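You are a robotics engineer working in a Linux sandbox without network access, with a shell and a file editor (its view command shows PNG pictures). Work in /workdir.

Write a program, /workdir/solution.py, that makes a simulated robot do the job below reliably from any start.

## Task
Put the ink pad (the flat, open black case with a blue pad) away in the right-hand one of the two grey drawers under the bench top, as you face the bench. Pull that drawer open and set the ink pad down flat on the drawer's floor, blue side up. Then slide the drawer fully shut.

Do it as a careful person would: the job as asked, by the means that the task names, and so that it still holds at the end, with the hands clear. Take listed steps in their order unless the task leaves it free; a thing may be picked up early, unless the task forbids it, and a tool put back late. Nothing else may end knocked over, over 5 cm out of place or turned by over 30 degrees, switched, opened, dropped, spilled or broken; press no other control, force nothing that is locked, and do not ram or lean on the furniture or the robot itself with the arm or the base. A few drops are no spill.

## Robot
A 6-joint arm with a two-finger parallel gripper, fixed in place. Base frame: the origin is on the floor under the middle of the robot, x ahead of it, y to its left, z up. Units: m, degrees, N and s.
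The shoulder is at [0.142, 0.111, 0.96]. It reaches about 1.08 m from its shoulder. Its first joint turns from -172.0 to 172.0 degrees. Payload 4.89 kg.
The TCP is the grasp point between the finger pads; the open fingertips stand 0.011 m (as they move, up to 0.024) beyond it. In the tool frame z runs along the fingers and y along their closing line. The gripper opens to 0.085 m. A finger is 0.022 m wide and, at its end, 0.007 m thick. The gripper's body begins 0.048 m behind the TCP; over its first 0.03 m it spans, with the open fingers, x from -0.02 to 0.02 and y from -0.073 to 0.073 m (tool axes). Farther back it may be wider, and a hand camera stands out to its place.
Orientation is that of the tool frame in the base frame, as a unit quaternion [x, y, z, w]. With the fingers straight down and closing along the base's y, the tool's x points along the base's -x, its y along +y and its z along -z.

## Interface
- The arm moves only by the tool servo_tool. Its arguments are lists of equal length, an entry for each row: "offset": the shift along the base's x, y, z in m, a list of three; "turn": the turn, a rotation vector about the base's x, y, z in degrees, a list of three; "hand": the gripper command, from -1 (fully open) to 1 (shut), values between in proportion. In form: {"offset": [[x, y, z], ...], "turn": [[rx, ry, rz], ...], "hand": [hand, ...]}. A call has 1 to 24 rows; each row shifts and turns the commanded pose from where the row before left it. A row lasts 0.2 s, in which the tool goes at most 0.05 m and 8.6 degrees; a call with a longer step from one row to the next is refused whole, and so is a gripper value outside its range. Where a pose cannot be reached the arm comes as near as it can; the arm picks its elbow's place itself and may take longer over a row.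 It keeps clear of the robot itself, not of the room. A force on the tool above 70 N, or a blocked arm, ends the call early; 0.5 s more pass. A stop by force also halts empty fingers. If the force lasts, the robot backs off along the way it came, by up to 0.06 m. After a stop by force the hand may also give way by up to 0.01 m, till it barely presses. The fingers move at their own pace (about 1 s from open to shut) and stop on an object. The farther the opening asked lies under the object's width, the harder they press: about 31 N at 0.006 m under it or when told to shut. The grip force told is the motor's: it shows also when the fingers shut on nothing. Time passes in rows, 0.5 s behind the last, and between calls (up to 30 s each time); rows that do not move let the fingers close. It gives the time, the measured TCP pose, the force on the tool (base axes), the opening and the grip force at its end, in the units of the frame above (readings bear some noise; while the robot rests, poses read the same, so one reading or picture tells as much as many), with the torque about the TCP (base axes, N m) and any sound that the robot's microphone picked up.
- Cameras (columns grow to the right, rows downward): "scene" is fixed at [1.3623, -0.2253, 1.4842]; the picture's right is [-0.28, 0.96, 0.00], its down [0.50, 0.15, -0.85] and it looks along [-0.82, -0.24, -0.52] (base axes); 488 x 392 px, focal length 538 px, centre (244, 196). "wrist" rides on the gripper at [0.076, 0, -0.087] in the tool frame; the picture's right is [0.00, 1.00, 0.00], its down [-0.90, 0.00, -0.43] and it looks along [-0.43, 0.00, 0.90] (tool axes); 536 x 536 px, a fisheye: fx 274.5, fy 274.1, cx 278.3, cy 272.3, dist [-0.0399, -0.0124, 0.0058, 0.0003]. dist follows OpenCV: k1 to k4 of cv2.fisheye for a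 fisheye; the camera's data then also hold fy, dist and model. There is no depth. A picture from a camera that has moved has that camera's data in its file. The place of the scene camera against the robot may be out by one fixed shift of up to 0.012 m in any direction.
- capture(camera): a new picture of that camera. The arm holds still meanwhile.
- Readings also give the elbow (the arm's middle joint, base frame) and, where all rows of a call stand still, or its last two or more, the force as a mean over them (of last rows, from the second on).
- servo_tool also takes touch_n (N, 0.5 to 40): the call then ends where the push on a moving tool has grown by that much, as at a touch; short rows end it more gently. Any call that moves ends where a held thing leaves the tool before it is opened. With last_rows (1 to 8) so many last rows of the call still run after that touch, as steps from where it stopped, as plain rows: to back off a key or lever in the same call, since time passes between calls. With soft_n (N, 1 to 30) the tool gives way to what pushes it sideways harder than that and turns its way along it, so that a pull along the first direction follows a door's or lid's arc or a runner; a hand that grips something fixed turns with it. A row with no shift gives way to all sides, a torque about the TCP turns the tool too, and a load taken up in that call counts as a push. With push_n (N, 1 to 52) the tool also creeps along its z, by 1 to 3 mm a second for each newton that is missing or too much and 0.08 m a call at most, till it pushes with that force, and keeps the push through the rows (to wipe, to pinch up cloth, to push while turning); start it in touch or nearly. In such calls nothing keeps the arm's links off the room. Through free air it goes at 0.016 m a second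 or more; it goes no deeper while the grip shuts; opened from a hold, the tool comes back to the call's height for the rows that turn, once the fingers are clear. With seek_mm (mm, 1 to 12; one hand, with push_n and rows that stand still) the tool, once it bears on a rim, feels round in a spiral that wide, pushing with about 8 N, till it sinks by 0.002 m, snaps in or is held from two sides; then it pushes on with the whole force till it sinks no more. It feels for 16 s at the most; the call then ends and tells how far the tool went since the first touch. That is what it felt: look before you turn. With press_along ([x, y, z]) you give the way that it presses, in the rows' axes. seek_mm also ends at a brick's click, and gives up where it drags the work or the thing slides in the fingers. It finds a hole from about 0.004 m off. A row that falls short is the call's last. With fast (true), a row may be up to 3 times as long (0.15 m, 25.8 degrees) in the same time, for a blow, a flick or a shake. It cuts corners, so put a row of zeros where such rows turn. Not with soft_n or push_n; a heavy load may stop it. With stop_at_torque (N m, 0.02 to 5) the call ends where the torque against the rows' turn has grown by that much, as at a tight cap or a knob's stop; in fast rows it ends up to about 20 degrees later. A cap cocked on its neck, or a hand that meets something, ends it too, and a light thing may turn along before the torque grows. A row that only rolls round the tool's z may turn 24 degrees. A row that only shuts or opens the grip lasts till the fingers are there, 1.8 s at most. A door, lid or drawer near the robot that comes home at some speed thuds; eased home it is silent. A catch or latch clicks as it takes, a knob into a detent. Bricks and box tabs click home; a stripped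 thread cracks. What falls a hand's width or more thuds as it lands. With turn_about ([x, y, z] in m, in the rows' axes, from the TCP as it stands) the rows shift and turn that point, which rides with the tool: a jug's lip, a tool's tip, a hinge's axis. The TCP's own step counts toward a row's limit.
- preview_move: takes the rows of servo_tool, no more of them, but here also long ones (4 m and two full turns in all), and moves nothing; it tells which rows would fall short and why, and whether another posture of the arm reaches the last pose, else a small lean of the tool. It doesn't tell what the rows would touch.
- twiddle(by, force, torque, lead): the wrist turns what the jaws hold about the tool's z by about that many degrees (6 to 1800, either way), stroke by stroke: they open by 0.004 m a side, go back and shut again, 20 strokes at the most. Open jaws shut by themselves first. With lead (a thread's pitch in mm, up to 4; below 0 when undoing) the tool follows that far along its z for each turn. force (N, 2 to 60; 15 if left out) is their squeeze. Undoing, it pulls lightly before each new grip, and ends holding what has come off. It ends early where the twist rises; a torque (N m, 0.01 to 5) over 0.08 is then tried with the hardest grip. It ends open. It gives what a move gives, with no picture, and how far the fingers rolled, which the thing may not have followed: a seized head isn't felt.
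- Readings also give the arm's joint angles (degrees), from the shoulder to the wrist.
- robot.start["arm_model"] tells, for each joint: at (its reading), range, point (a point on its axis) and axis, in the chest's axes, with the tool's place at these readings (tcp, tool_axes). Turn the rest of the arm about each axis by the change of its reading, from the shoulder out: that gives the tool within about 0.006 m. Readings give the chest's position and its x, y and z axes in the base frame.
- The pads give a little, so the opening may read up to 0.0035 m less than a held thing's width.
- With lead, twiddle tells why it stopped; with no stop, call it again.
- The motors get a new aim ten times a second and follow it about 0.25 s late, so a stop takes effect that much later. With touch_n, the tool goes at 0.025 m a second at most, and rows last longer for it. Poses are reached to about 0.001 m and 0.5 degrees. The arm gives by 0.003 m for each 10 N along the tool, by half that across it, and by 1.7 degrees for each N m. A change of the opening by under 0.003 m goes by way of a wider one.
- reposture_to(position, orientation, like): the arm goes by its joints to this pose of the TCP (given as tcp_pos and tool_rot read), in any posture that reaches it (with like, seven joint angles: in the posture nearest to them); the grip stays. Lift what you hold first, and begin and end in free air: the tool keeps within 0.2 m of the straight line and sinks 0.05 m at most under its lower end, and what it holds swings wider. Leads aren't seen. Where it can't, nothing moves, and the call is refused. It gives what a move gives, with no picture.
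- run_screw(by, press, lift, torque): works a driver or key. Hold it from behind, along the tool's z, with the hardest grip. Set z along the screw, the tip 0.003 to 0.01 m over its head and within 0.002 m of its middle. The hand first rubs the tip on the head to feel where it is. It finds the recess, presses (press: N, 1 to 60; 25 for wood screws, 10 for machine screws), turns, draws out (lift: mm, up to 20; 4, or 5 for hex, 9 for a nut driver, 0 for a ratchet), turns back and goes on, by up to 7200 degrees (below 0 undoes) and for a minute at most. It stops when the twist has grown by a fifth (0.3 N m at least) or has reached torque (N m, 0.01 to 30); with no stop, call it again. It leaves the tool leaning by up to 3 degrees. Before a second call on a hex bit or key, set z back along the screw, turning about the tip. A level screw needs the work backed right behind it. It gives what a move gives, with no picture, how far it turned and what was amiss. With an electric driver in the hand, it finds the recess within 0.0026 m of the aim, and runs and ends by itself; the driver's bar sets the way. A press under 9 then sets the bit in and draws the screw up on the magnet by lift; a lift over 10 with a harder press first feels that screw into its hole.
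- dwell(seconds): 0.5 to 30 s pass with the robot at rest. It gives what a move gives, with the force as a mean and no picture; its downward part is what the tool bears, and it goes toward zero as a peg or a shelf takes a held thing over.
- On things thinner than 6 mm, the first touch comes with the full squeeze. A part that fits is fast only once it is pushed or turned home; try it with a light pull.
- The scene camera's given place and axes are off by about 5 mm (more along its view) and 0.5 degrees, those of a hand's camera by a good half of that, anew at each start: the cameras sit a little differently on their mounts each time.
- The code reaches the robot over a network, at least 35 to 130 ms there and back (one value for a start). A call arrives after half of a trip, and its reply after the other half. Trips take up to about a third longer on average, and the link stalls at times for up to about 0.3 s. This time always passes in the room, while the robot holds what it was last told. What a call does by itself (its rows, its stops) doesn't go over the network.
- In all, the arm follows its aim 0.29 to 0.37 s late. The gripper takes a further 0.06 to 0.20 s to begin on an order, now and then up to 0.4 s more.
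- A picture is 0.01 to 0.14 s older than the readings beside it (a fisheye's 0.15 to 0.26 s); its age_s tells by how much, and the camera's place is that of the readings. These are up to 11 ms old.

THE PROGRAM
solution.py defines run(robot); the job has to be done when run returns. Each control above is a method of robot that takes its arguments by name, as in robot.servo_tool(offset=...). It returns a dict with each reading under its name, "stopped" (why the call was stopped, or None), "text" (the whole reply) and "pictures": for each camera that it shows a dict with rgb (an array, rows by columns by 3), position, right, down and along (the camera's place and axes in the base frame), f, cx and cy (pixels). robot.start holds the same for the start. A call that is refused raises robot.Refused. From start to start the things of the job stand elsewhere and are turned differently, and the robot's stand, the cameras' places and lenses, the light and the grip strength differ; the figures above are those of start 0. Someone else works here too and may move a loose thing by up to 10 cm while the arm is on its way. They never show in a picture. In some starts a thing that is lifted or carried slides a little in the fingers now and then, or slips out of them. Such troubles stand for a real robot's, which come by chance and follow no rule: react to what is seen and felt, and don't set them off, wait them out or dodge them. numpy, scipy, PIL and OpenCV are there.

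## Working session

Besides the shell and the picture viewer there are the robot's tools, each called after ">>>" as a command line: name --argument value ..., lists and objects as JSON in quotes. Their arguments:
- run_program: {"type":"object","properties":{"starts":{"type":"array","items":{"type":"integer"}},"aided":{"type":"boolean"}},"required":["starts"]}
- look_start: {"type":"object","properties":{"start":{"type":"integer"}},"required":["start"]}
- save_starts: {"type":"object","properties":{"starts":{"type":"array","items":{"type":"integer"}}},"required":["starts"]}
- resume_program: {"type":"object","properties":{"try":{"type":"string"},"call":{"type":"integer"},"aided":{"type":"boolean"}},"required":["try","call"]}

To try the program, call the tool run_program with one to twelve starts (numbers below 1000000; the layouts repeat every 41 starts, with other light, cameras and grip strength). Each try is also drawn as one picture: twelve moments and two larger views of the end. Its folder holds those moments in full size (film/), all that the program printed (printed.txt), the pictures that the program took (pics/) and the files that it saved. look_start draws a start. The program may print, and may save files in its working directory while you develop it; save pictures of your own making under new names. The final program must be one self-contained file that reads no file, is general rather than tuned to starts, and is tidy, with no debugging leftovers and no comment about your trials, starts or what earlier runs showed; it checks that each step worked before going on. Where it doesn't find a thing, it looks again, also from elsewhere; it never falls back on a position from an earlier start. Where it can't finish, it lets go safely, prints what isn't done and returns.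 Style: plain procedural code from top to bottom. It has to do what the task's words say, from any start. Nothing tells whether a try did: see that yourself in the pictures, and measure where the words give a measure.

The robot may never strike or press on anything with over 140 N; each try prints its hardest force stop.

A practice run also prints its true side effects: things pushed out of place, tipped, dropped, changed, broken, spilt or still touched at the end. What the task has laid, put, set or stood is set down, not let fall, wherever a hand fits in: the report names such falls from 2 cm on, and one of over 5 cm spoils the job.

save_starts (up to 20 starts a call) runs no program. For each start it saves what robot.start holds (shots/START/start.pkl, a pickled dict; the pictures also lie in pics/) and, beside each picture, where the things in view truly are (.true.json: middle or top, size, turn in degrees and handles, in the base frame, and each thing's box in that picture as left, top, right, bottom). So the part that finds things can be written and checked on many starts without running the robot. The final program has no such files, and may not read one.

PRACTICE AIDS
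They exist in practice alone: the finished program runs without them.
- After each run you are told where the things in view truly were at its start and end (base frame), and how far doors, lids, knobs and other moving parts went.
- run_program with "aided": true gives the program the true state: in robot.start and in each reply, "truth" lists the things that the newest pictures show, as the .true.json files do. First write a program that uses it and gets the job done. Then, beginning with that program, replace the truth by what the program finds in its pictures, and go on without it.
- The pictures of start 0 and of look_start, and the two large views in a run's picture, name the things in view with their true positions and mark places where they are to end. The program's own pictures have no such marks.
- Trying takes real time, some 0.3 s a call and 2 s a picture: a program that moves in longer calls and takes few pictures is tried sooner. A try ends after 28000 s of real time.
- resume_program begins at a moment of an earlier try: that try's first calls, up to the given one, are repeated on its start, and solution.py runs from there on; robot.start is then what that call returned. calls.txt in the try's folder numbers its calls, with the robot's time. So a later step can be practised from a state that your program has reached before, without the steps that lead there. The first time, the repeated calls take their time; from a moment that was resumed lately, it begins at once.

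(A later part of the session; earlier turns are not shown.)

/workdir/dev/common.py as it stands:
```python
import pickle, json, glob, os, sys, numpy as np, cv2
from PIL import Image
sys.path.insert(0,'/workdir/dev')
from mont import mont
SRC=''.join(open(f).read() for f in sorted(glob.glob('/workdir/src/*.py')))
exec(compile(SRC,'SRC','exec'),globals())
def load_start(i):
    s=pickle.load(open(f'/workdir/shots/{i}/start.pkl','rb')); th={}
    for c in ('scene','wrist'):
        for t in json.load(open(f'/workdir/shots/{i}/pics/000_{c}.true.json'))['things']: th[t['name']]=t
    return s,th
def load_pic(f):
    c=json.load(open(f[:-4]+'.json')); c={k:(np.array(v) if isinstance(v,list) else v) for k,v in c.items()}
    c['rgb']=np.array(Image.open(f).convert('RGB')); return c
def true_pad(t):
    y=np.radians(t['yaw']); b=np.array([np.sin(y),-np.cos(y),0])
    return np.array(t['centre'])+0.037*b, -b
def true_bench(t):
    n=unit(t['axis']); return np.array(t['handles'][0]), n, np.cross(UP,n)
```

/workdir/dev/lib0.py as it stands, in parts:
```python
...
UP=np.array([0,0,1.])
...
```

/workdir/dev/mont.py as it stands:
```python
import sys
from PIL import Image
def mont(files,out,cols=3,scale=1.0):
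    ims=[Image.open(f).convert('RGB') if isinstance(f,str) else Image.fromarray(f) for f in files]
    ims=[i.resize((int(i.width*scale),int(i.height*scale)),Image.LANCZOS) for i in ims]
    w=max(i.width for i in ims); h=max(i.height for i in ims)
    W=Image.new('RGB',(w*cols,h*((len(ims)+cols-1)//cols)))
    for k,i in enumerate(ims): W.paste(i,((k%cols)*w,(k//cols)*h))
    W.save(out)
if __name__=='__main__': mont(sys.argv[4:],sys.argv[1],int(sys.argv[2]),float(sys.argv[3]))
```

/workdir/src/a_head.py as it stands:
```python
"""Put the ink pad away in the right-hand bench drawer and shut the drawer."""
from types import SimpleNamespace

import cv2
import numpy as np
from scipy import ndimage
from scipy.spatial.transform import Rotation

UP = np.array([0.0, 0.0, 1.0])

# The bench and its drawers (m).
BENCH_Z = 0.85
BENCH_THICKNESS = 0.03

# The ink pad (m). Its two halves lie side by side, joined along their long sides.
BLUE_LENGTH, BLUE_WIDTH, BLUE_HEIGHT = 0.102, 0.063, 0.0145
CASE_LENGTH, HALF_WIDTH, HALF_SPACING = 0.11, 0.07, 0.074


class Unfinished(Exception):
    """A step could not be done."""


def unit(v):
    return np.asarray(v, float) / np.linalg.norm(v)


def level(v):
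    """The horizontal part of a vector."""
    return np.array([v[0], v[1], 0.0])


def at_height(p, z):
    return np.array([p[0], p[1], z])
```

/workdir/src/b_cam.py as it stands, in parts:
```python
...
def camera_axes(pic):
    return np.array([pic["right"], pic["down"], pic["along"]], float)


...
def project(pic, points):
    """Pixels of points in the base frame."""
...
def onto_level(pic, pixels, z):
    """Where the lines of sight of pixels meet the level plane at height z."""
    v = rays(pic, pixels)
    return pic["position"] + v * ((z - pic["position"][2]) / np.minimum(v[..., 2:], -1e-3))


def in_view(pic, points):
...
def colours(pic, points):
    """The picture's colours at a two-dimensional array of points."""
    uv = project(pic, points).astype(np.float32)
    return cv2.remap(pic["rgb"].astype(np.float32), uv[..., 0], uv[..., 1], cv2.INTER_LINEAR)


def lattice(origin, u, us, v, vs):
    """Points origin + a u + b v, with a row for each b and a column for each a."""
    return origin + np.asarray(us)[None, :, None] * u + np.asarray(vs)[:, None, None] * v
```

```bash
cd /workdir; cat > src/c_see.py <<'E'

# ---------------------------------------------------------------- seeing the ink pad

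def blueness(rgb):
    rgb = rgb.astype(np.float32)
    return (rgb[..., 2] - 0.6 * rgb[..., 0] - 0.4 * rgb[..., 1]) / (rgb[..., 2] + rgb[..., 0] + 20)


def blue_outlines(pic):
    """Outlines of the deep blue patches in a picture, the largest first."""
    blue = cv2.GaussianBlur(blueness(pic["rgb"]), (0, 0), 0.8)
    mask = cv2.morphologyEx((blue > 0.22).astype(np.uint8), cv2.MORPH_OPEN, np.ones((3, 3)))
    found, _ = cv2.findContours(mask, cv2.RETR_EXTERNAL, cv2.CHAIN_APPROX_NONE)
    found = sorted((c for c in found if cv2.contourArea(c) > 60), key=cv2.contourArea, reverse=True)
    return [c[:, 0].astype(float) for c in found]


def lid_contrast(pic, centre, side, support_z):
    """How much darker than its surroundings the rim of a lid on this side of the base would be."""
    along = np.cross(side, UP)
    middle = at_height(centre + HALF_SPACING * side, support_z + 0.007)
    steps = np.linspace(-0.8, 0.8, 15)
    across = np.arange(-0.006, 0.0161, 0.001)
    scores = []
    for out, reach, run in ((side, HALF_WIDTH / 2, along * CASE_LENGTH / 2),
                            (along, CASE_LENGTH / 2, side * HALF_WIDTH / 2),
                            (-along, CASE_LENGTH / 2, side * HALF_WIDTH / 2)):
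        grey = colours(pic, lattice(middle + reach * out, out, across, run, steps)).mean(-1)
        rim, outside = grey[:, :11].min(1), np.median(grey[:, 14:], axis=1)
        scores.append((outside - rim) / (outside + 5))
    return float(np.mean(np.clip(scores, 0, 0.6)))


def find_pad(pic, support_z, allowed=lambda centre: True):
    """The ink pad lying on a level support: the middle of its blue patch and the way to its lid."""
    best = None
    for outline in blue_outlines(pic):
        flat = onto_level(pic, outline, support_z + BLUE_HEIGHT)
        corners = cv2.boxPoints(cv2.minAreaRect(flat[:, :2].astype(np.float32))).astype(float)
        short, long = sorted((corners[1] - corners[0], corners[2] - corners[1]), key=np.linalg.norm)
        centre = at_height(corners.mean(0), support_z + BLUE_HEIGHT)
        pixel = np.linalg.norm(centre - pic["position"]) / pic["f"]
        length, width = np.linalg.norm(long), np.linalg.norm(short)
        misfit = max(abs(length + pixel - BLUE_LENGTH), abs(width + pixel - BLUE_WIDTH))
        if misfit > 0.012 + 3 * pixel or not allowed(centre):
            continue
        if cv2.contourArea(flat[:, :2].astype(np.float32)) < 0.65 * length * width:
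            continue
        side = unit(level(short))
        contrasts = [lid_contrast(pic, centre, s, support_z) for s in (side, -side)]
        score = max(contrasts) - 10 * misfit
        if max(contrasts) > 0.15 and (best is None or score > best.score):
            lid = side if contrasts[0] > contrasts[1] else -side
            best = SimpleNamespace(centre=centre, lid=lid, score=score, misfit=misfit, contrasts=contrasts, size=(length+pixel,width+pixel))
    return best


# ---------------------------------------------------------------- seeing the bench

def find_front_edge(pic, near):
    """The edge of the bench top that faces the robot: a point on it and its outward normal."""
    cell = 0.004
    span = np.arange(-0.6, 0.6, cell)
    points = lattice(at_height(near, BENCH_Z), np.array([1.0, 0, 0]), span, np.array([0, 1.0, 0]), span)
    seen = in_view(pic, points)
    rgb = cv2.GaussianBlur(colours(pic, points), (0, 0), 0.8)
    red, warmth = rgb[..., 0], (rgb[..., 0] - rgb[..., 2]) / (rgb[..., 0] + rgb[..., 2] + 1)
    around = seen & (np.hypot(*np.meshgrid(span, span)) < 0.16) & (warmth > 0.02)
    if around.sum() < 300:
        return None
    wood = seen & (red > 0.68 * np.median(red[around])) & (warmth < np.median(warmth[around]) + 0.1)
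    wood &= (warmth > 0.4 * np.median(warmth[around])) | (red > np.median(red[around]))
    labels, _ = ndimage.label(ndimage.binary_opening(wood, iterations=2))
    if not labels[around].any():
        return None
    top = ndimage.binary_fill_holes(labels == np.bincount(labels[around & (labels > 0)]).argmax())
    border = top & ~ndimage.binary_erosion(top) & ndimage.binary_erosion(seen, iterations=3)
    slope_y, slope_x = np.gradient(ndimage.gaussian_filter(top.astype(float), 3))
    spots = points[border][:, :2]
    outward = -np.stack([slope_x[border], slope_y[border]], -1)
    outward /= np.linalg.norm(outward, axis=1, keepdims=True) + 1e-12
    best = np.zeros(len(spots), bool)
    for angle in np.radians(np.arange(0, 360, 0.5)):
        normal = np.array([np.cos(angle), np.sin(angle)])
        offsets = spots @ normal
        facing = (outward @ normal > 0.9) & (offsets < -0.15) & (abs(offsets - near[:2] @ normal) < 0.45)
        ordered = np.sort(offsets[facing])
        counts = np.searchsorted(ordered, ordered + 2 * cell) - np.arange(len(ordered))
        if len(ordered) and counts.max() > best.sum():
            low = ordered[counts.argmax()]
            best = facing & (offsets >= low) & (offsets <= low + 2 * cell)
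    if best.sum() * cell < 0.25:
        return None
    middle = spots[best].mean(0)
    normal = level(np.linalg.svd(spots[best] - middle, full_matrices=False)[2][1])
    normal *= -np.sign(normal[:2] @ middle)
    point = at_height(near, BENCH_Z) + normal * ((middle - near[:2]) @ normal[:2])
    return point, normal

E
cat > dev/t1.py <<'E'
from common import *
import time
for i in sorted(map(int,os.listdir('../shots'))):
    s,th=load_start(i); pic=s['pictures']['scene']; c,l=true_pad(th['ink pad']); h,n,rt=true_bench(th['right bench drawer'])
    t=time.time(); p=find_pad(pic,BENCH_Z)
    if p is None: print(i,'NO PAD'); continue
    e=find_front_edge(pic,p.centre)
    print(i,'err',np.round((p.centre-c)[:2]*1000),'ang %.1f'%np.degrees(np.arctan2(np.cross(l,p.lid)[2],l@p.lid)),np.round(p.size,3),np.round(p.contrasts,2),
      'NO EDGE' if e is None else 'edge %.3f ang %.1f'%((e[0]-h)@n,np.degrees(np.arctan2(np.cross(n,e[1])[2],n@e[1]))),'%.2f'%(time.time()-t))
E
cd dev; python3 t1.py
```

```text
0 err [3. 7.] ang 0.0 [0.105 0.068] [0.01 0.6 ] edge -0.004 ang -0.3 0.13
1 err [ 3. 10.] ang -0.6 [0.105 0.067] [0.6  0.19] edge -0.004 ang -0.4 0.14
2 err [ -1. -47.] ang 1.7 [0.104 0.069] [0.59 0.02] edge -0.050 ang -0.6 0.13
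3 err [ 11. -11.] ang 1.8 [0.108 0.073] [0.03 0.6 ] edge -0.024 ang 1.1 0.11
4 err [-12. -31.] ang 0.7 [0.106 0.069] [0.02 0.6 ] edge -0.039 ang -0.0 0.12
5 err [ -1. -10.] ang 0.6 [0.11  0.072] [0.6  0.14] edge -0.010 ang -0.5 0.13
6 err [ -0. -23.] ang 0.0 [0.109 0.072] [0.6  0.04] edge -0.031 ang 0.1 0.13
7 err [ 4. -7.] ang 0.6 [0.108 0.072] [0.05 0.59] edge -0.017 ang -0.0 0.12
8 err [ -0. -16.] ang -0.1 [0.108 0.072] [0.6  0.08] edge -0.020 ang 0.3 0.12
9 err [ -2. -10.] ang -0.6 [0.105 0.07 ] [0.6  0.06] edge -0.018 ang -0.9 0.12
10 err [-7.  5.] ang -0.3 [0.104 0.07 ] [0.04 0.6 ] edge -0.006 ang -0.7 0.12
11 err [-27. -34.] ang 0.4 [0.11  0.072] [0.59 0.02] edge -0.037 ang -0.1 0.12
12 err [7. 0.] ang -0.1 [0.107 0.07 ] [0.06 0.6 ] edge -0.016 ang -0.2 0.13
13 err [-3. -3.] ang -0.1 [0.105 0.07 ] [0.05 0.6 ] edge -0.014 ang 0.3 0.08
14 err [-2.  4.] ang 0.1 [0.106 0.071] [0.6  0.03] edge -0.007 ang -0.4 0.08
15 err [ 1. -8.] ang 0.2 [0.107 0.069] [0.05 0.6 ] edge -0.017 ang 0.0 0.08
16 err [  2. -17.] ang 0.7 [0.108 0.071] [0.59 0.03] edge -0.024 ang 0.4 0.08
17 err [16. -1.] ang 0.8 [0.103 0.069] [0.02 0.6 ] edge -0.012 ang 0.0 0.09
18 err [-10. -24.] ang -0.9 [0.108 0.072] [0.6  0.06] edge -0.030 ang 0.0 0.07
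19 err [-34. -21.] ang 0.9 [0.107 0.072] [0.6  0.02] edge -0.029 ang 0.3 0.11
20 err [10. -2.] ang 0.3 [0.106 0.069] [0.6  0.04] edge -0.012 ang -0.9 0.10
21 err [22. -3.] ang 0.3 [0.105 0.07 ] [0.6  0.04] edge -0.012 ang -0.6 0.07
22 err [ 2. -9.] ang 0.7 [0.108 0.073] [0.6  0.08] edge -0.019 ang 0.0 0.07
23 err [ 2. -7.] ang 0.3 [0.107 0.07 ] [0.04 0.6 ] edge -0.016 ang 0.3 0.07
24 err [4. 1.] ang 1.0 [0.103 0.069] [0.6  0.02] edge -0.012 ang 0.4 0.08
25 err [-9.  6.] ang 0.5 [0.106 0.07 ] [0.05 0.6 ] edge -0.006 ang -0.8 0.08
26 err [-8.  4.] ang 0.7 [0.107 0.07 ] [0.6  0.08] edge -0.009 ang 0.3 0.12
27 err [  3. -11.] ang 0.2 [0.106 0.071] [0.04 0.6 ] edge -0.016 ang 0.5 0.11
28 err [ 11. -15.] ang 1.7 [0.108 0.07 ] [0.6  0.05] edge -0.026 ang -0.6 0.12
29 err [ 1. -7.] ang -0.7 [0.106 0.068] [0.02 0.57] edge -0.019 ang -0.4 0.11
30 err [ 4. -2.] ang -0.3 [0.106 0.069] [0.6  0.02] edge -0.014 ang -0.3 0.11
31 err [-12.   8.] ang -1.2 [0.105 0.071] [0.6  0.04] edge -0.003 ang -0.5 0.12
32 err [-6.  1.] ang 0.8 [0.105 0.069] [0.04 0.6 ] edge -0.010 ang 0.4 0.11
33 err [-3. -5.] ang -0.8 [0.102 0.067] [0.6  0.04] edge -0.010 ang -0.2 0.11
34 err [15. -2.] ang 1.1 [0.108 0.071] [0.6  0.12] edge -0.019 ang 0.5 0.12
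35 err [  2. -21.] ang 1.3 [0.107 0.072] [0.1 0.6] edge -0.029 ang 0.6 0.11
36 err [8. 4.] ang 0.9 [0.106 0.07 ] [0.6  0.03] edge -0.012 ang 0.5 0.12
37 err [ 10. -12.] ang 0.7 [0.106 0.07 ] [0.05 0.6 ] edge -0.022 ang 0.1 0.13
38 err [  1. -21.] ang -0.0 [0.109 0.07 ] [0.6  0.08] edge -0.026 ang -0.1 0.15
39 err [ -5. -12.] ang -0.0 [0.11  0.072] [0.05 0.6 ] edge -0.021 ang 0.0 0.12
40 err [-12.  -1.] ang 1.2 [0.107 0.068] [0.04 0.6 ] edge -0.010 ang 0.0 0.13
41 err [ 8. -4.] ang 0.6 [0.108 0.069] [0.02 0.6 ] edge -0.016 ang 0.2 0.14
43 err [-1. -5.] ang -0.3 [0.108 0.071] [0.6  0.07] edge -0.018 ang -0.5 0.14
46 err [  4. -14.] ang 2.2 [0.11 0.07] [0.6  0.06] edge -0.016 ang 0.4 0.12
48 err [-3. -5.] ang 0.3 [0.105 0.069] [0.03 0.6 ] edge -0.011 ang -0.2 0.18
49 err [  8. -27.] ang 0.0 [0.106 0.067] [0.59 0.05] edge -0.033 ang 0.2 0.17
53 err [-11. -16.] ang -0.0 [0.107 0.07 ] [0.05 0.6 ] edge -0.013 ang -0.1 0.15
58 err [-6. -7.] ang 0.5 [0.108 0.071] [0.05 0.6 ] edge -0.019 ang -0.5 0.11
60 err [-18.  11.] ang -0.1 [0.103 0.067] [0.6  0.04] edge 0.000 ang -0.5 0.13
61 err [ 8. -4.] ang 1.2 [0.105 0.069] [0.6  0.05] edge -0.013 ang 0.3 0.08
64 err [-5. 11.] ang 1.0 [0.104 0.068] [0.07 0.6 ] edge 0.001 ang -0.3 0.12
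67 err [-12. -34.] ang 0.3 [0.111 0.072] [0.41 0.07] edge -0.037 ang 0.3 0.12
68 err [-3. 14.] ang 2.5 [0.101 0.067] [0.02 0.57] edge 0.003 ang -0.2 0.12
71 err [  4. -12.] ang 0.2 [0.104 0.069] [0.6  0.02] edge -0.020 ang 0.8 0.12
74 err [18.  9.] ang 1.0 [0.103 0.07 ] [0.6  0.03] edge -0.025 ang 0.1 0.10
75 err [26. 11.] ang 1.1 [0.107 0.071] [0.6  0.17] edge -0.017 ang 0.2 0.09
79 err [1. 3.] ang 0.6 [0.105 0.069] [0.6  0.05] edge -0.009 ang -0.2 0.09
81 err [ -3. -25.] ang 0.4 [0.108 0.071] [0.05 0.6 ] edge -0.029 ang 0.1 0.07
115 err [ 5. 23.] ang 0.6 [0.109 0.071] [0.6  0.05] edge -0.013 ang -0.1 0.09
156 err [ -3. -16.] ang 0.4 [0.107 0.071] [0.6  0.02] edge -0.005 ang 0.0 0.09
197 err [ 4. -3.] ang 0.1 [0.109 0.072] [0.6  0.05] edge -0.014 ang -0.6 0.12
```

```bash
cd /workdir/dev; cat > f1.py <<'E'
from common import *
ims=[]
for i in range(12):
    s,th=load_start(i); pic=s['pictures']['wrist']
    R=Rotation.from_quat(s['tool_rot']).as_matrix()
    print(i,pic['f'],pic['fy'],pic['cx'],pic['cy'],pic['dist'],np.round((pic['position']-s['tcp_pos'])@R,4),np.round(pic['along']@R,3),np.round(pic['right']@R,3),pic['rgb'].shape)
for f in ('../runs/005_start0/pics/018_wrist.png','../runs/005_start0/pics/014_wrist.png'):
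    im=np.array(Image.open(f).convert('RGB'))
    ims.append(im[290:420,100:230]); ims.append(im[290:420,330:460])
im=pickle.load(open('../runs/007_start8/a.pkl','rb'))['pictures']['wrist']['rgb']
ims.append(im[290:420,100:230]); ims.append(im[290:420,330:460])
for i in (24,32,29):
    s,th=load_start(i); pic=s['pictures']['scene']; u,v=project(pic,np.array(s['tcp_pos'])+[0,0,.07]).astype(int)
    ims.append(pic['rgb'][max(v-65,0):v+65,u-65:u+65])
mont([(255*(i/255.)**.7).astype(np.uint8) for i in ims],'v.png',3,3.5)
E
python3 f1.py
```

```text
0 274.5 274.1 278.3 272.3 [-0.0399 -0.0124  0.0058  0.0003] [ 0.0767  0.0001 -0.0859] [-0.431 -0.002  0.902] [-0.002  1.     0.001] (536, 536, 3)
1 274.5 274.1 278.3 272.3 [-0.0399 -0.0124  0.0058  0.0003] [ 0.076   0.0005 -0.0858] [-0.431  0.002  0.902] [ 0.001  1.    -0.001] (536, 536, 3)
2 274.5 274.1 278.3 272.3 [-0.0399 -0.0124  0.0058  0.0003] [ 0.0767 -0.0005 -0.0859] [-0.431 -0.003  0.902] [-0.001  1.     0.002] (536, 536, 3)
3 274.5 274.1 278.3 272.3 [-0.0399 -0.0124  0.0058  0.0003] [ 0.0759  0.0005 -0.0858] [-0.429  0.001  0.903] [ 0.     1.    -0.001] (536, 536, 3)
4 274.5 274.1 278.3 272.3 [-0.0399 -0.0124  0.0058  0.0003] [ 0.0758  0.0003 -0.0857] [-0.431 -0.     0.902] [-0.  1.  0.] (536, 536, 3)
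5 274.5 274.1 278.3 272.3 [-0.0399 -0.0124  0.0058  0.0003] [ 0.0764 -0.0003 -0.086 ] [-0.43   0.     0.903] [0.001 1.    0.   ] (536, 536, 3)
6 274.5 274.1 278.3 272.3 [-0.0399 -0.0124  0.0058  0.0003] [ 0.0762  0.0002 -0.0863] [-0.43   0.001  0.903] [ 0.     1.    -0.001] (536, 536, 3)
7 274.5 274.1 278.3 272.3 [-0.0399 -0.0124  0.0058  0.0003] [ 0.0761  0.     -0.0861] [-0.431 -0.001  0.902] [-0.     1.     0.001] (536, 536, 3)
8 274.5 274.1 278.3 272.3 [-0.0399 -0.0124  0.0058  0.0003] [ 0.0764  0.     -0.0859] [-0.431  0.002  0.902] [ 0.001  1.    -0.002] (536, 536, 3)
9 274.5 274.1 278.3 272.3 [-0.0399 -0.0124  0.0058  0.0003] [ 0.0759  0.     -0.0857] [-0.431  0.001  0.902] [ 0.     1.    -0.001] (536, 536, 3)
10 274.5 274.1 278.3 272.3 [-0.0399 -0.0124  0.0058  0.0003] [ 0.0761  0.0003 -0.0864] [-0.431  0.     0.902] [-0.     1.    -0.001] (536, 536, 3)
11 274.5 274.1 278.3 272.3 [-0.0399 -0.0124  0.0058  0.0003] [ 0.0757 -0.0002 -0.086 ] [-0.43   0.002  0.903] [ 0.     1.    -0.002] (536, 536, 3)
```

View /workdir/dev/v.png

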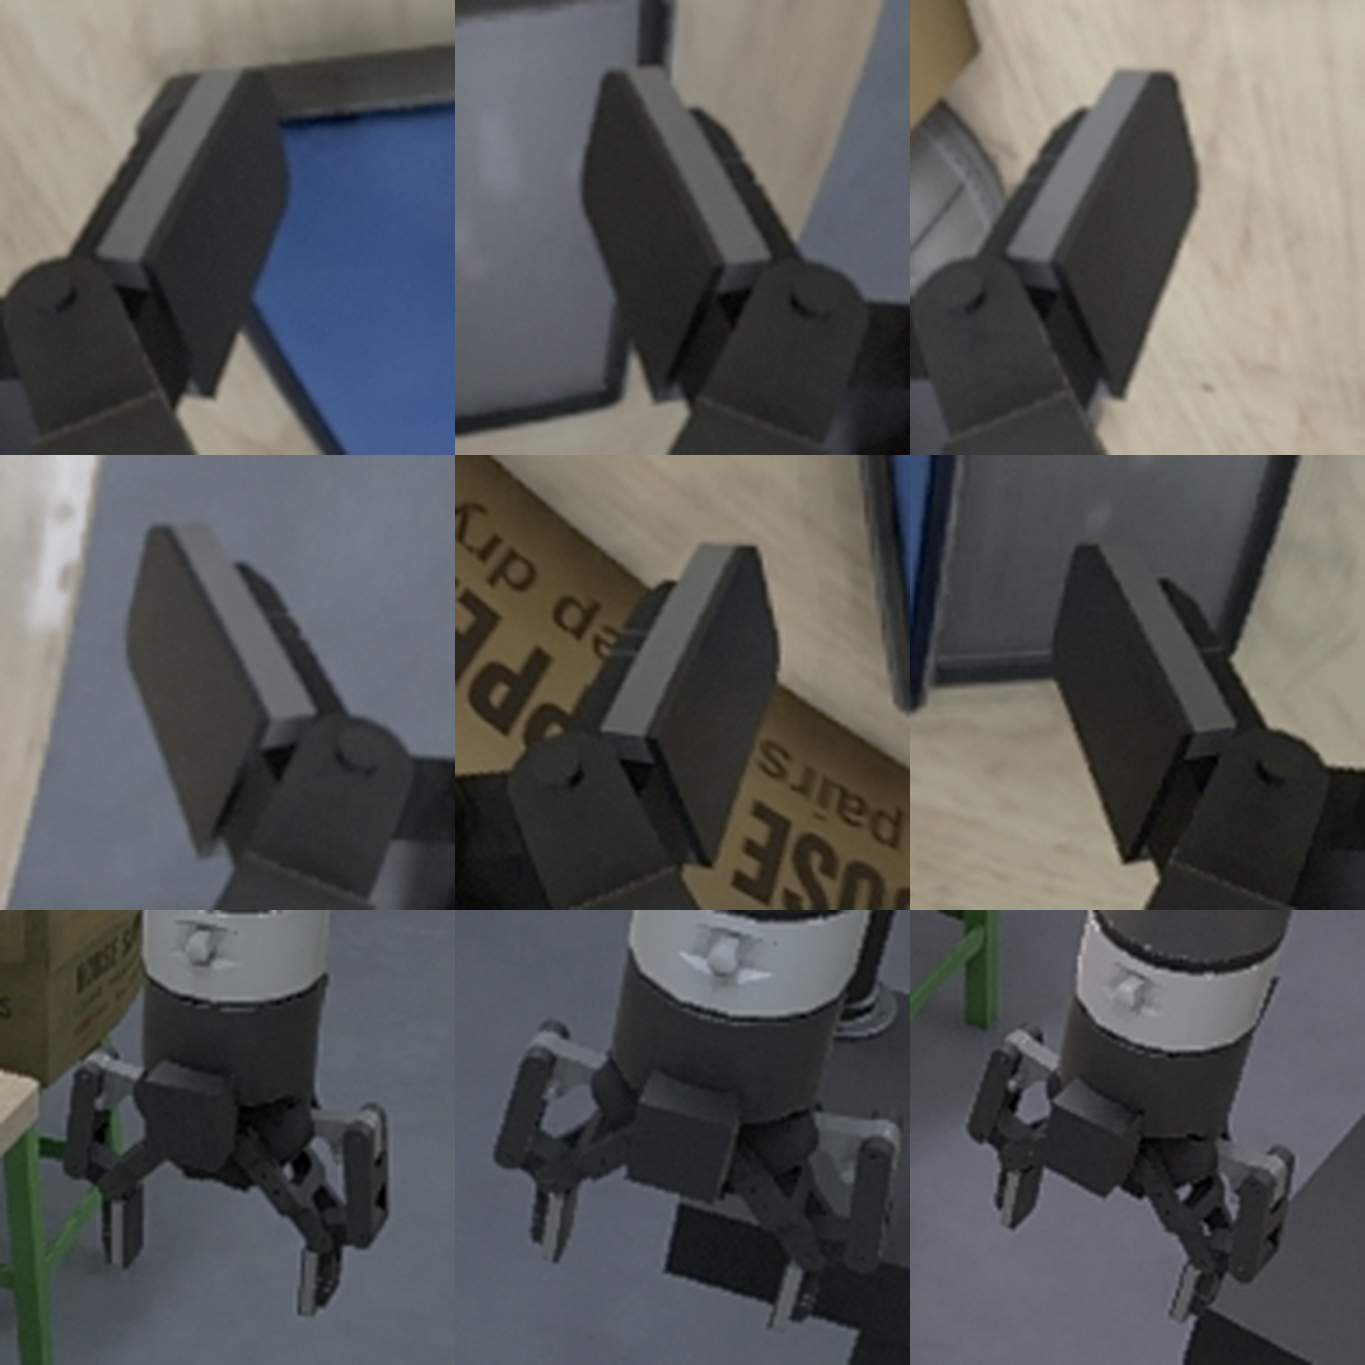

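```bash
cd /workdir; cat > src/d_arm.py <<'E'

# ---------------------------------------------------------------- the arm

def arm_model(start):
    """The arm's six joints in the base frame, with limits that keep a margin."""
    model = start["arm_model"]
    axes, chest = np.array(start["chest axes"]), np.array(start["chest position"])
    real = np.linalg.norm(model["axis"], axis=1) > 0.5
    ranges = np.array(model["range"])[real]
    return SimpleNamespace(
        real=real, at=np.array(model["at"])[real],
        low=ranges[:, 0] + [4, 4, 12, 4, 4, 4], high=ranges[:, 1] - 4,
        points=np.array(model["point"])[real] @ axes + chest,
        axes=np.array([unit(a) for a in np.array(model["axis"])[real] @ axes]),
        tcp=np.array(model["tcp"]) @ axes + chest, tool=(np.array(model["tool_axes"]) @ axes).T)


def forward(arm, joints):
    """The tool's place and axes, and each joint's place and axis."""
    turns = Rotation.from_rotvec(arm.axes * np.radians(joints - arm.at)[:, None]).as_matrix()
    rot, shift, points, axes = np.eye(3), np.zeros(3), [], []
    for point, axis, turn in zip(arm.points, arm.axes, turns):
        points.append(rot @ point + shift)
        axes.append(rot @ axis)
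        shift = shift + rot @ (point - turn @ point)
        rot = rot @ turn
    return rot @ arm.tcp + shift, rot @ arm.tool, np.array(points), np.array(axes)


def inverse(arm, joints, p, rot):
    """Joint angles near the given ones that reach a pose, or None."""
    for _ in range(25):
        q, have, points, axes = forward(arm, joints)
        error = np.r_[p - q, 0.3 * Rotation.from_matrix(rot @ have.T).as_rotvec()]
        if np.linalg.norm(error) < 5e-4:
            return joints
        jac = np.vstack([np.cross(axes, q - points).T, 0.3 * axes.T])
        step = np.degrees(jac.T @ np.linalg.solve(jac @ jac.T + 1e-4 * np.eye(6), error))
        joints = np.clip(joints + step * min(1, 15 / abs(step).max()), arm.low, arm.high)
    return None


def plan_line(arm, joints, p, rot):
    """The turn (degrees) and the last joint angles of a straight move to a pose, or None."""
    p0, rot0 = forward(arm, joints)[:2]
    short = Rotation.from_matrix(rot @ rot0.T).as_rotvec(degrees=True)
    angle = np.linalg.norm(short)
    turns = [short]
    if angle > 5 and abs(short[2]) > 0.85 * angle:
        turns.append(short * (1 - 360 / angle))
    for turn in turns:
        count = int(max(np.linalg.norm(p - p0) / 0.06, np.linalg.norm(turn) / 15)) + 1
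        q = joints
        for s in np.arange(1, count + 1) / count:
            q = inverse(arm, q, p0 + s * (p - p0), Rotation.from_rotvec(s * turn, degrees=True).as_matrix() @ rot0)
            if q is None:
                break
        else:
            return turn, q
    return None


def joints_now(job):
    return np.array(job.now["joint angles"])[job.arm.real]


def place_now(job):
    return np.array(job.now["tcp_pos"])


def axes_now(job):
    return Rotation.from_quat(job.now["tool_rot"]).as_matrix()


def plan(job, poses):
    """The joint angles after straight moves through these poses, or None if the arm can't follow."""
    joints = joints_now(job)
    for p, rot in poses:
        line = plan_line(job.arm, joints, p, rot)
        if line is None:
            return None
        joints = line[1]
    return joints


def tool_frame(x, toward=None, lean=0.0):
    """Tool axes with the fingers leaning from straight down by some degrees toward a level direction."""
    z = -UP if toward is None else toward * np.sin(np.radians(lean)) - UP * np.cos(np.radians(lean))
    x = unit(x - z * (x @ z))
    return np.column_stack([x, np.cross(z, x), z])


def send(job, offsets, turns, **options):
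    """Runs rows in as many calls as it takes; tells whether they ran to their end."""
    for k in range(0, len(offsets), 24):
        rows = np.asarray(offsets[k:k + 24], float).tolist()
        job.now = job.robot.servo_tool(offset=rows, turn=np.asarray(turns[k:k + 24], float).tolist(),
                                       hand=[job.hand] * len(rows), **options)
        trace(job)
        if job.now["stopped"]:
            return False
    return True


def move(job, p, rot=None, speed=0.2, rest=2, **options):
    """Moves the tool straight to a pose, easing in and out; tells whether nothing stopped it."""
    shift = p - place_now(job)
    turn = np.zeros(3)
    if rot is not None:
        line = plan_line(job.arm, joints_now(job), p, rot)
        short = Rotation.from_matrix(rot @ axes_now(job).T).as_rotvec(degrees=True)
        turn = short if line is None or np.linalg.norm(line[0]) < 180 else line[0]
    rows = max(np.linalg.norm(shift) / (ROW_TIME * speed), np.linalg.norm(turn) / 8)
    count = int(rows) + 3
    shares = np.minimum(1, np.minimum(np.arange(1, count + 1), np.arange(count, 0, -1)) / 2)
    shares = np.r_[shares / shares.sum(), np.zeros(rest)][:, None]
    return send(job, shares * shift, shares * turn, **options)


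def go(job, p, rot=None, speed=0.2):
    """A move through free air, which has to get there."""
    for _ in range(2):
        if not move(job, p, rot, speed) and "force" in job.now["stopped"]:
            raise Unfinished("the hand met something on its way")
        if np.linalg.norm(place_now(job) - p) < 0.01:
            return
    raise Unfinished("the arm can't reach a place that it needs")


def feel(job, shift, force, step=0.003):
    """Moves slowly until the tool touches something; tells whether it did."""
    count = int(np.linalg.norm(shift) / step) + 1
    return not send(job, [shift / count] * count, np.zeros((count, 3)), touch_n=force)


def set_opening(job, width, **options):
    job.hand = float(np.clip(1 - 2 * width / FULL_OPENING, -1, 1))
    send(job, np.zeros((4, 3)), np.zeros((4, 3)), **options)


def look(job, camera="wrist"):
    pic = dict(job.robot.capture(camera=camera)["pictures"][camera])
    if camera == "wrist":
        pic["position"] = pic["position"] + job.camera_shift @ camera_axes(pic)
    return pic

E
python3 - <<'E'
s=open('/workdir/src/a_head.py').read()
s=s.replace('''# The bench and''','''# The robot (m, s).
ROW_TIME = 0.2
FULL_OPENING = 0.085

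# The bench and''')
open('/workdir/src/a_head.py','w').write(s)
E
cat > dev/trace.py <<'E'

def trace(job):
    r=job.now
    extra={k:v for k,v in r.items() if not k.startswith('stopped') and k not in ('mean force','text', 'clock', 'tcp_pos', 'tool_rot', 'contact_force', 'wrist_torque', 'width', 'gripper_force', 'joint angles', 'elbow', "joints allow a turn about the tool's z of", 'chest position', 'chest axes', 'truth', 'pictures')}
    print('  .',r['clock'],r['tcp_pos'],'F',r.get('mean force',r['contact_force']),'w',r['width'],'J',[int(j) for j in r['joint angles']],(r['stopped'] or '')[:70],extra or '')
E
cat > dev/e5.py <<'E'

def run(robot):
    import json
    job=SimpleNamespace(robot=robot,arm=arm_model(robot.start),now=robot.start,hand=-1.0,camera_shift=np.zeros(3))
    T={t['name']:t for t in robot.start['truth']}; h=np.array(T['right bench drawer']['handles'][0])
    log=[]
    def shot(name):
        r=robot.capture(camera='wrist'); import pickle
        pickle.dump(dict(pic=r['pictures']['wrist'],truth=r['truth'],now=job.now,pad=pad.centre,edge=(e,n),T=T),open(name+'.pkl','wb'))
        return {t['name']:t for t in r['truth']}
    pad=find_pad(robot.start['pictures']['scene'],BENCH_Z)
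    e,n=find_front_edge(robot.start['pictures']['scene'],pad.centre); rt=np.cross(UP,n)
    go(job,at_height(e+0.2*n,1.0),tool_frame(n,-n,22)); shot('v1')
    go(job,at_height(h+0.2*n,0.82),tool_frame(n,-n,50)); shot('v2')
    R=tool_frame(rt,-n,70)
    go(job,h-R[:,2]*0.16,R); set_opening(job,0.045)
    go(job,h-R[:,2]*0.07); shot('v3')
    go(job,h-R[:,2]*0.16); set_opening(job,0.085)
    foot=job.arm.points[0]
    out=unit(level(pad.centre-foot))
    go(job,at_height(h+0.15*n,1.0),tool_frame(rt))
    go(job,at_height(pad.centre-0.1*out,1.0),tool_frame(-out,out,10)); t=shot('v4')['ink pad']
    y=np.radians(t['yaw']); a=np.array([np.cos(y),np.sin(y),0]); b=np.array([np.sin(y),-np.cos(y),0]); g=np.array(t['centre'])+0.034*b
    if a@out<0: a=-a
    for lean in (0,5,10,15,20,25,30):
        for sgn in (-1,1):
            R=tool_frame(sgn*a,a,lean); p=at_height(g,0.868)-0.045*R[:,2]
            if plan(job,[(place_now(job),R),(p,R)]) is not None:
                go(job,place_now(job),R); go(job,p,R); shot('v5'); print('lean',lean); go(job,place_now(job)-0.1*out+0.05*UP); return
E
cat src/*.py dev/trace.py dev/e5.py > solution.py
```

```text
(no output)
```

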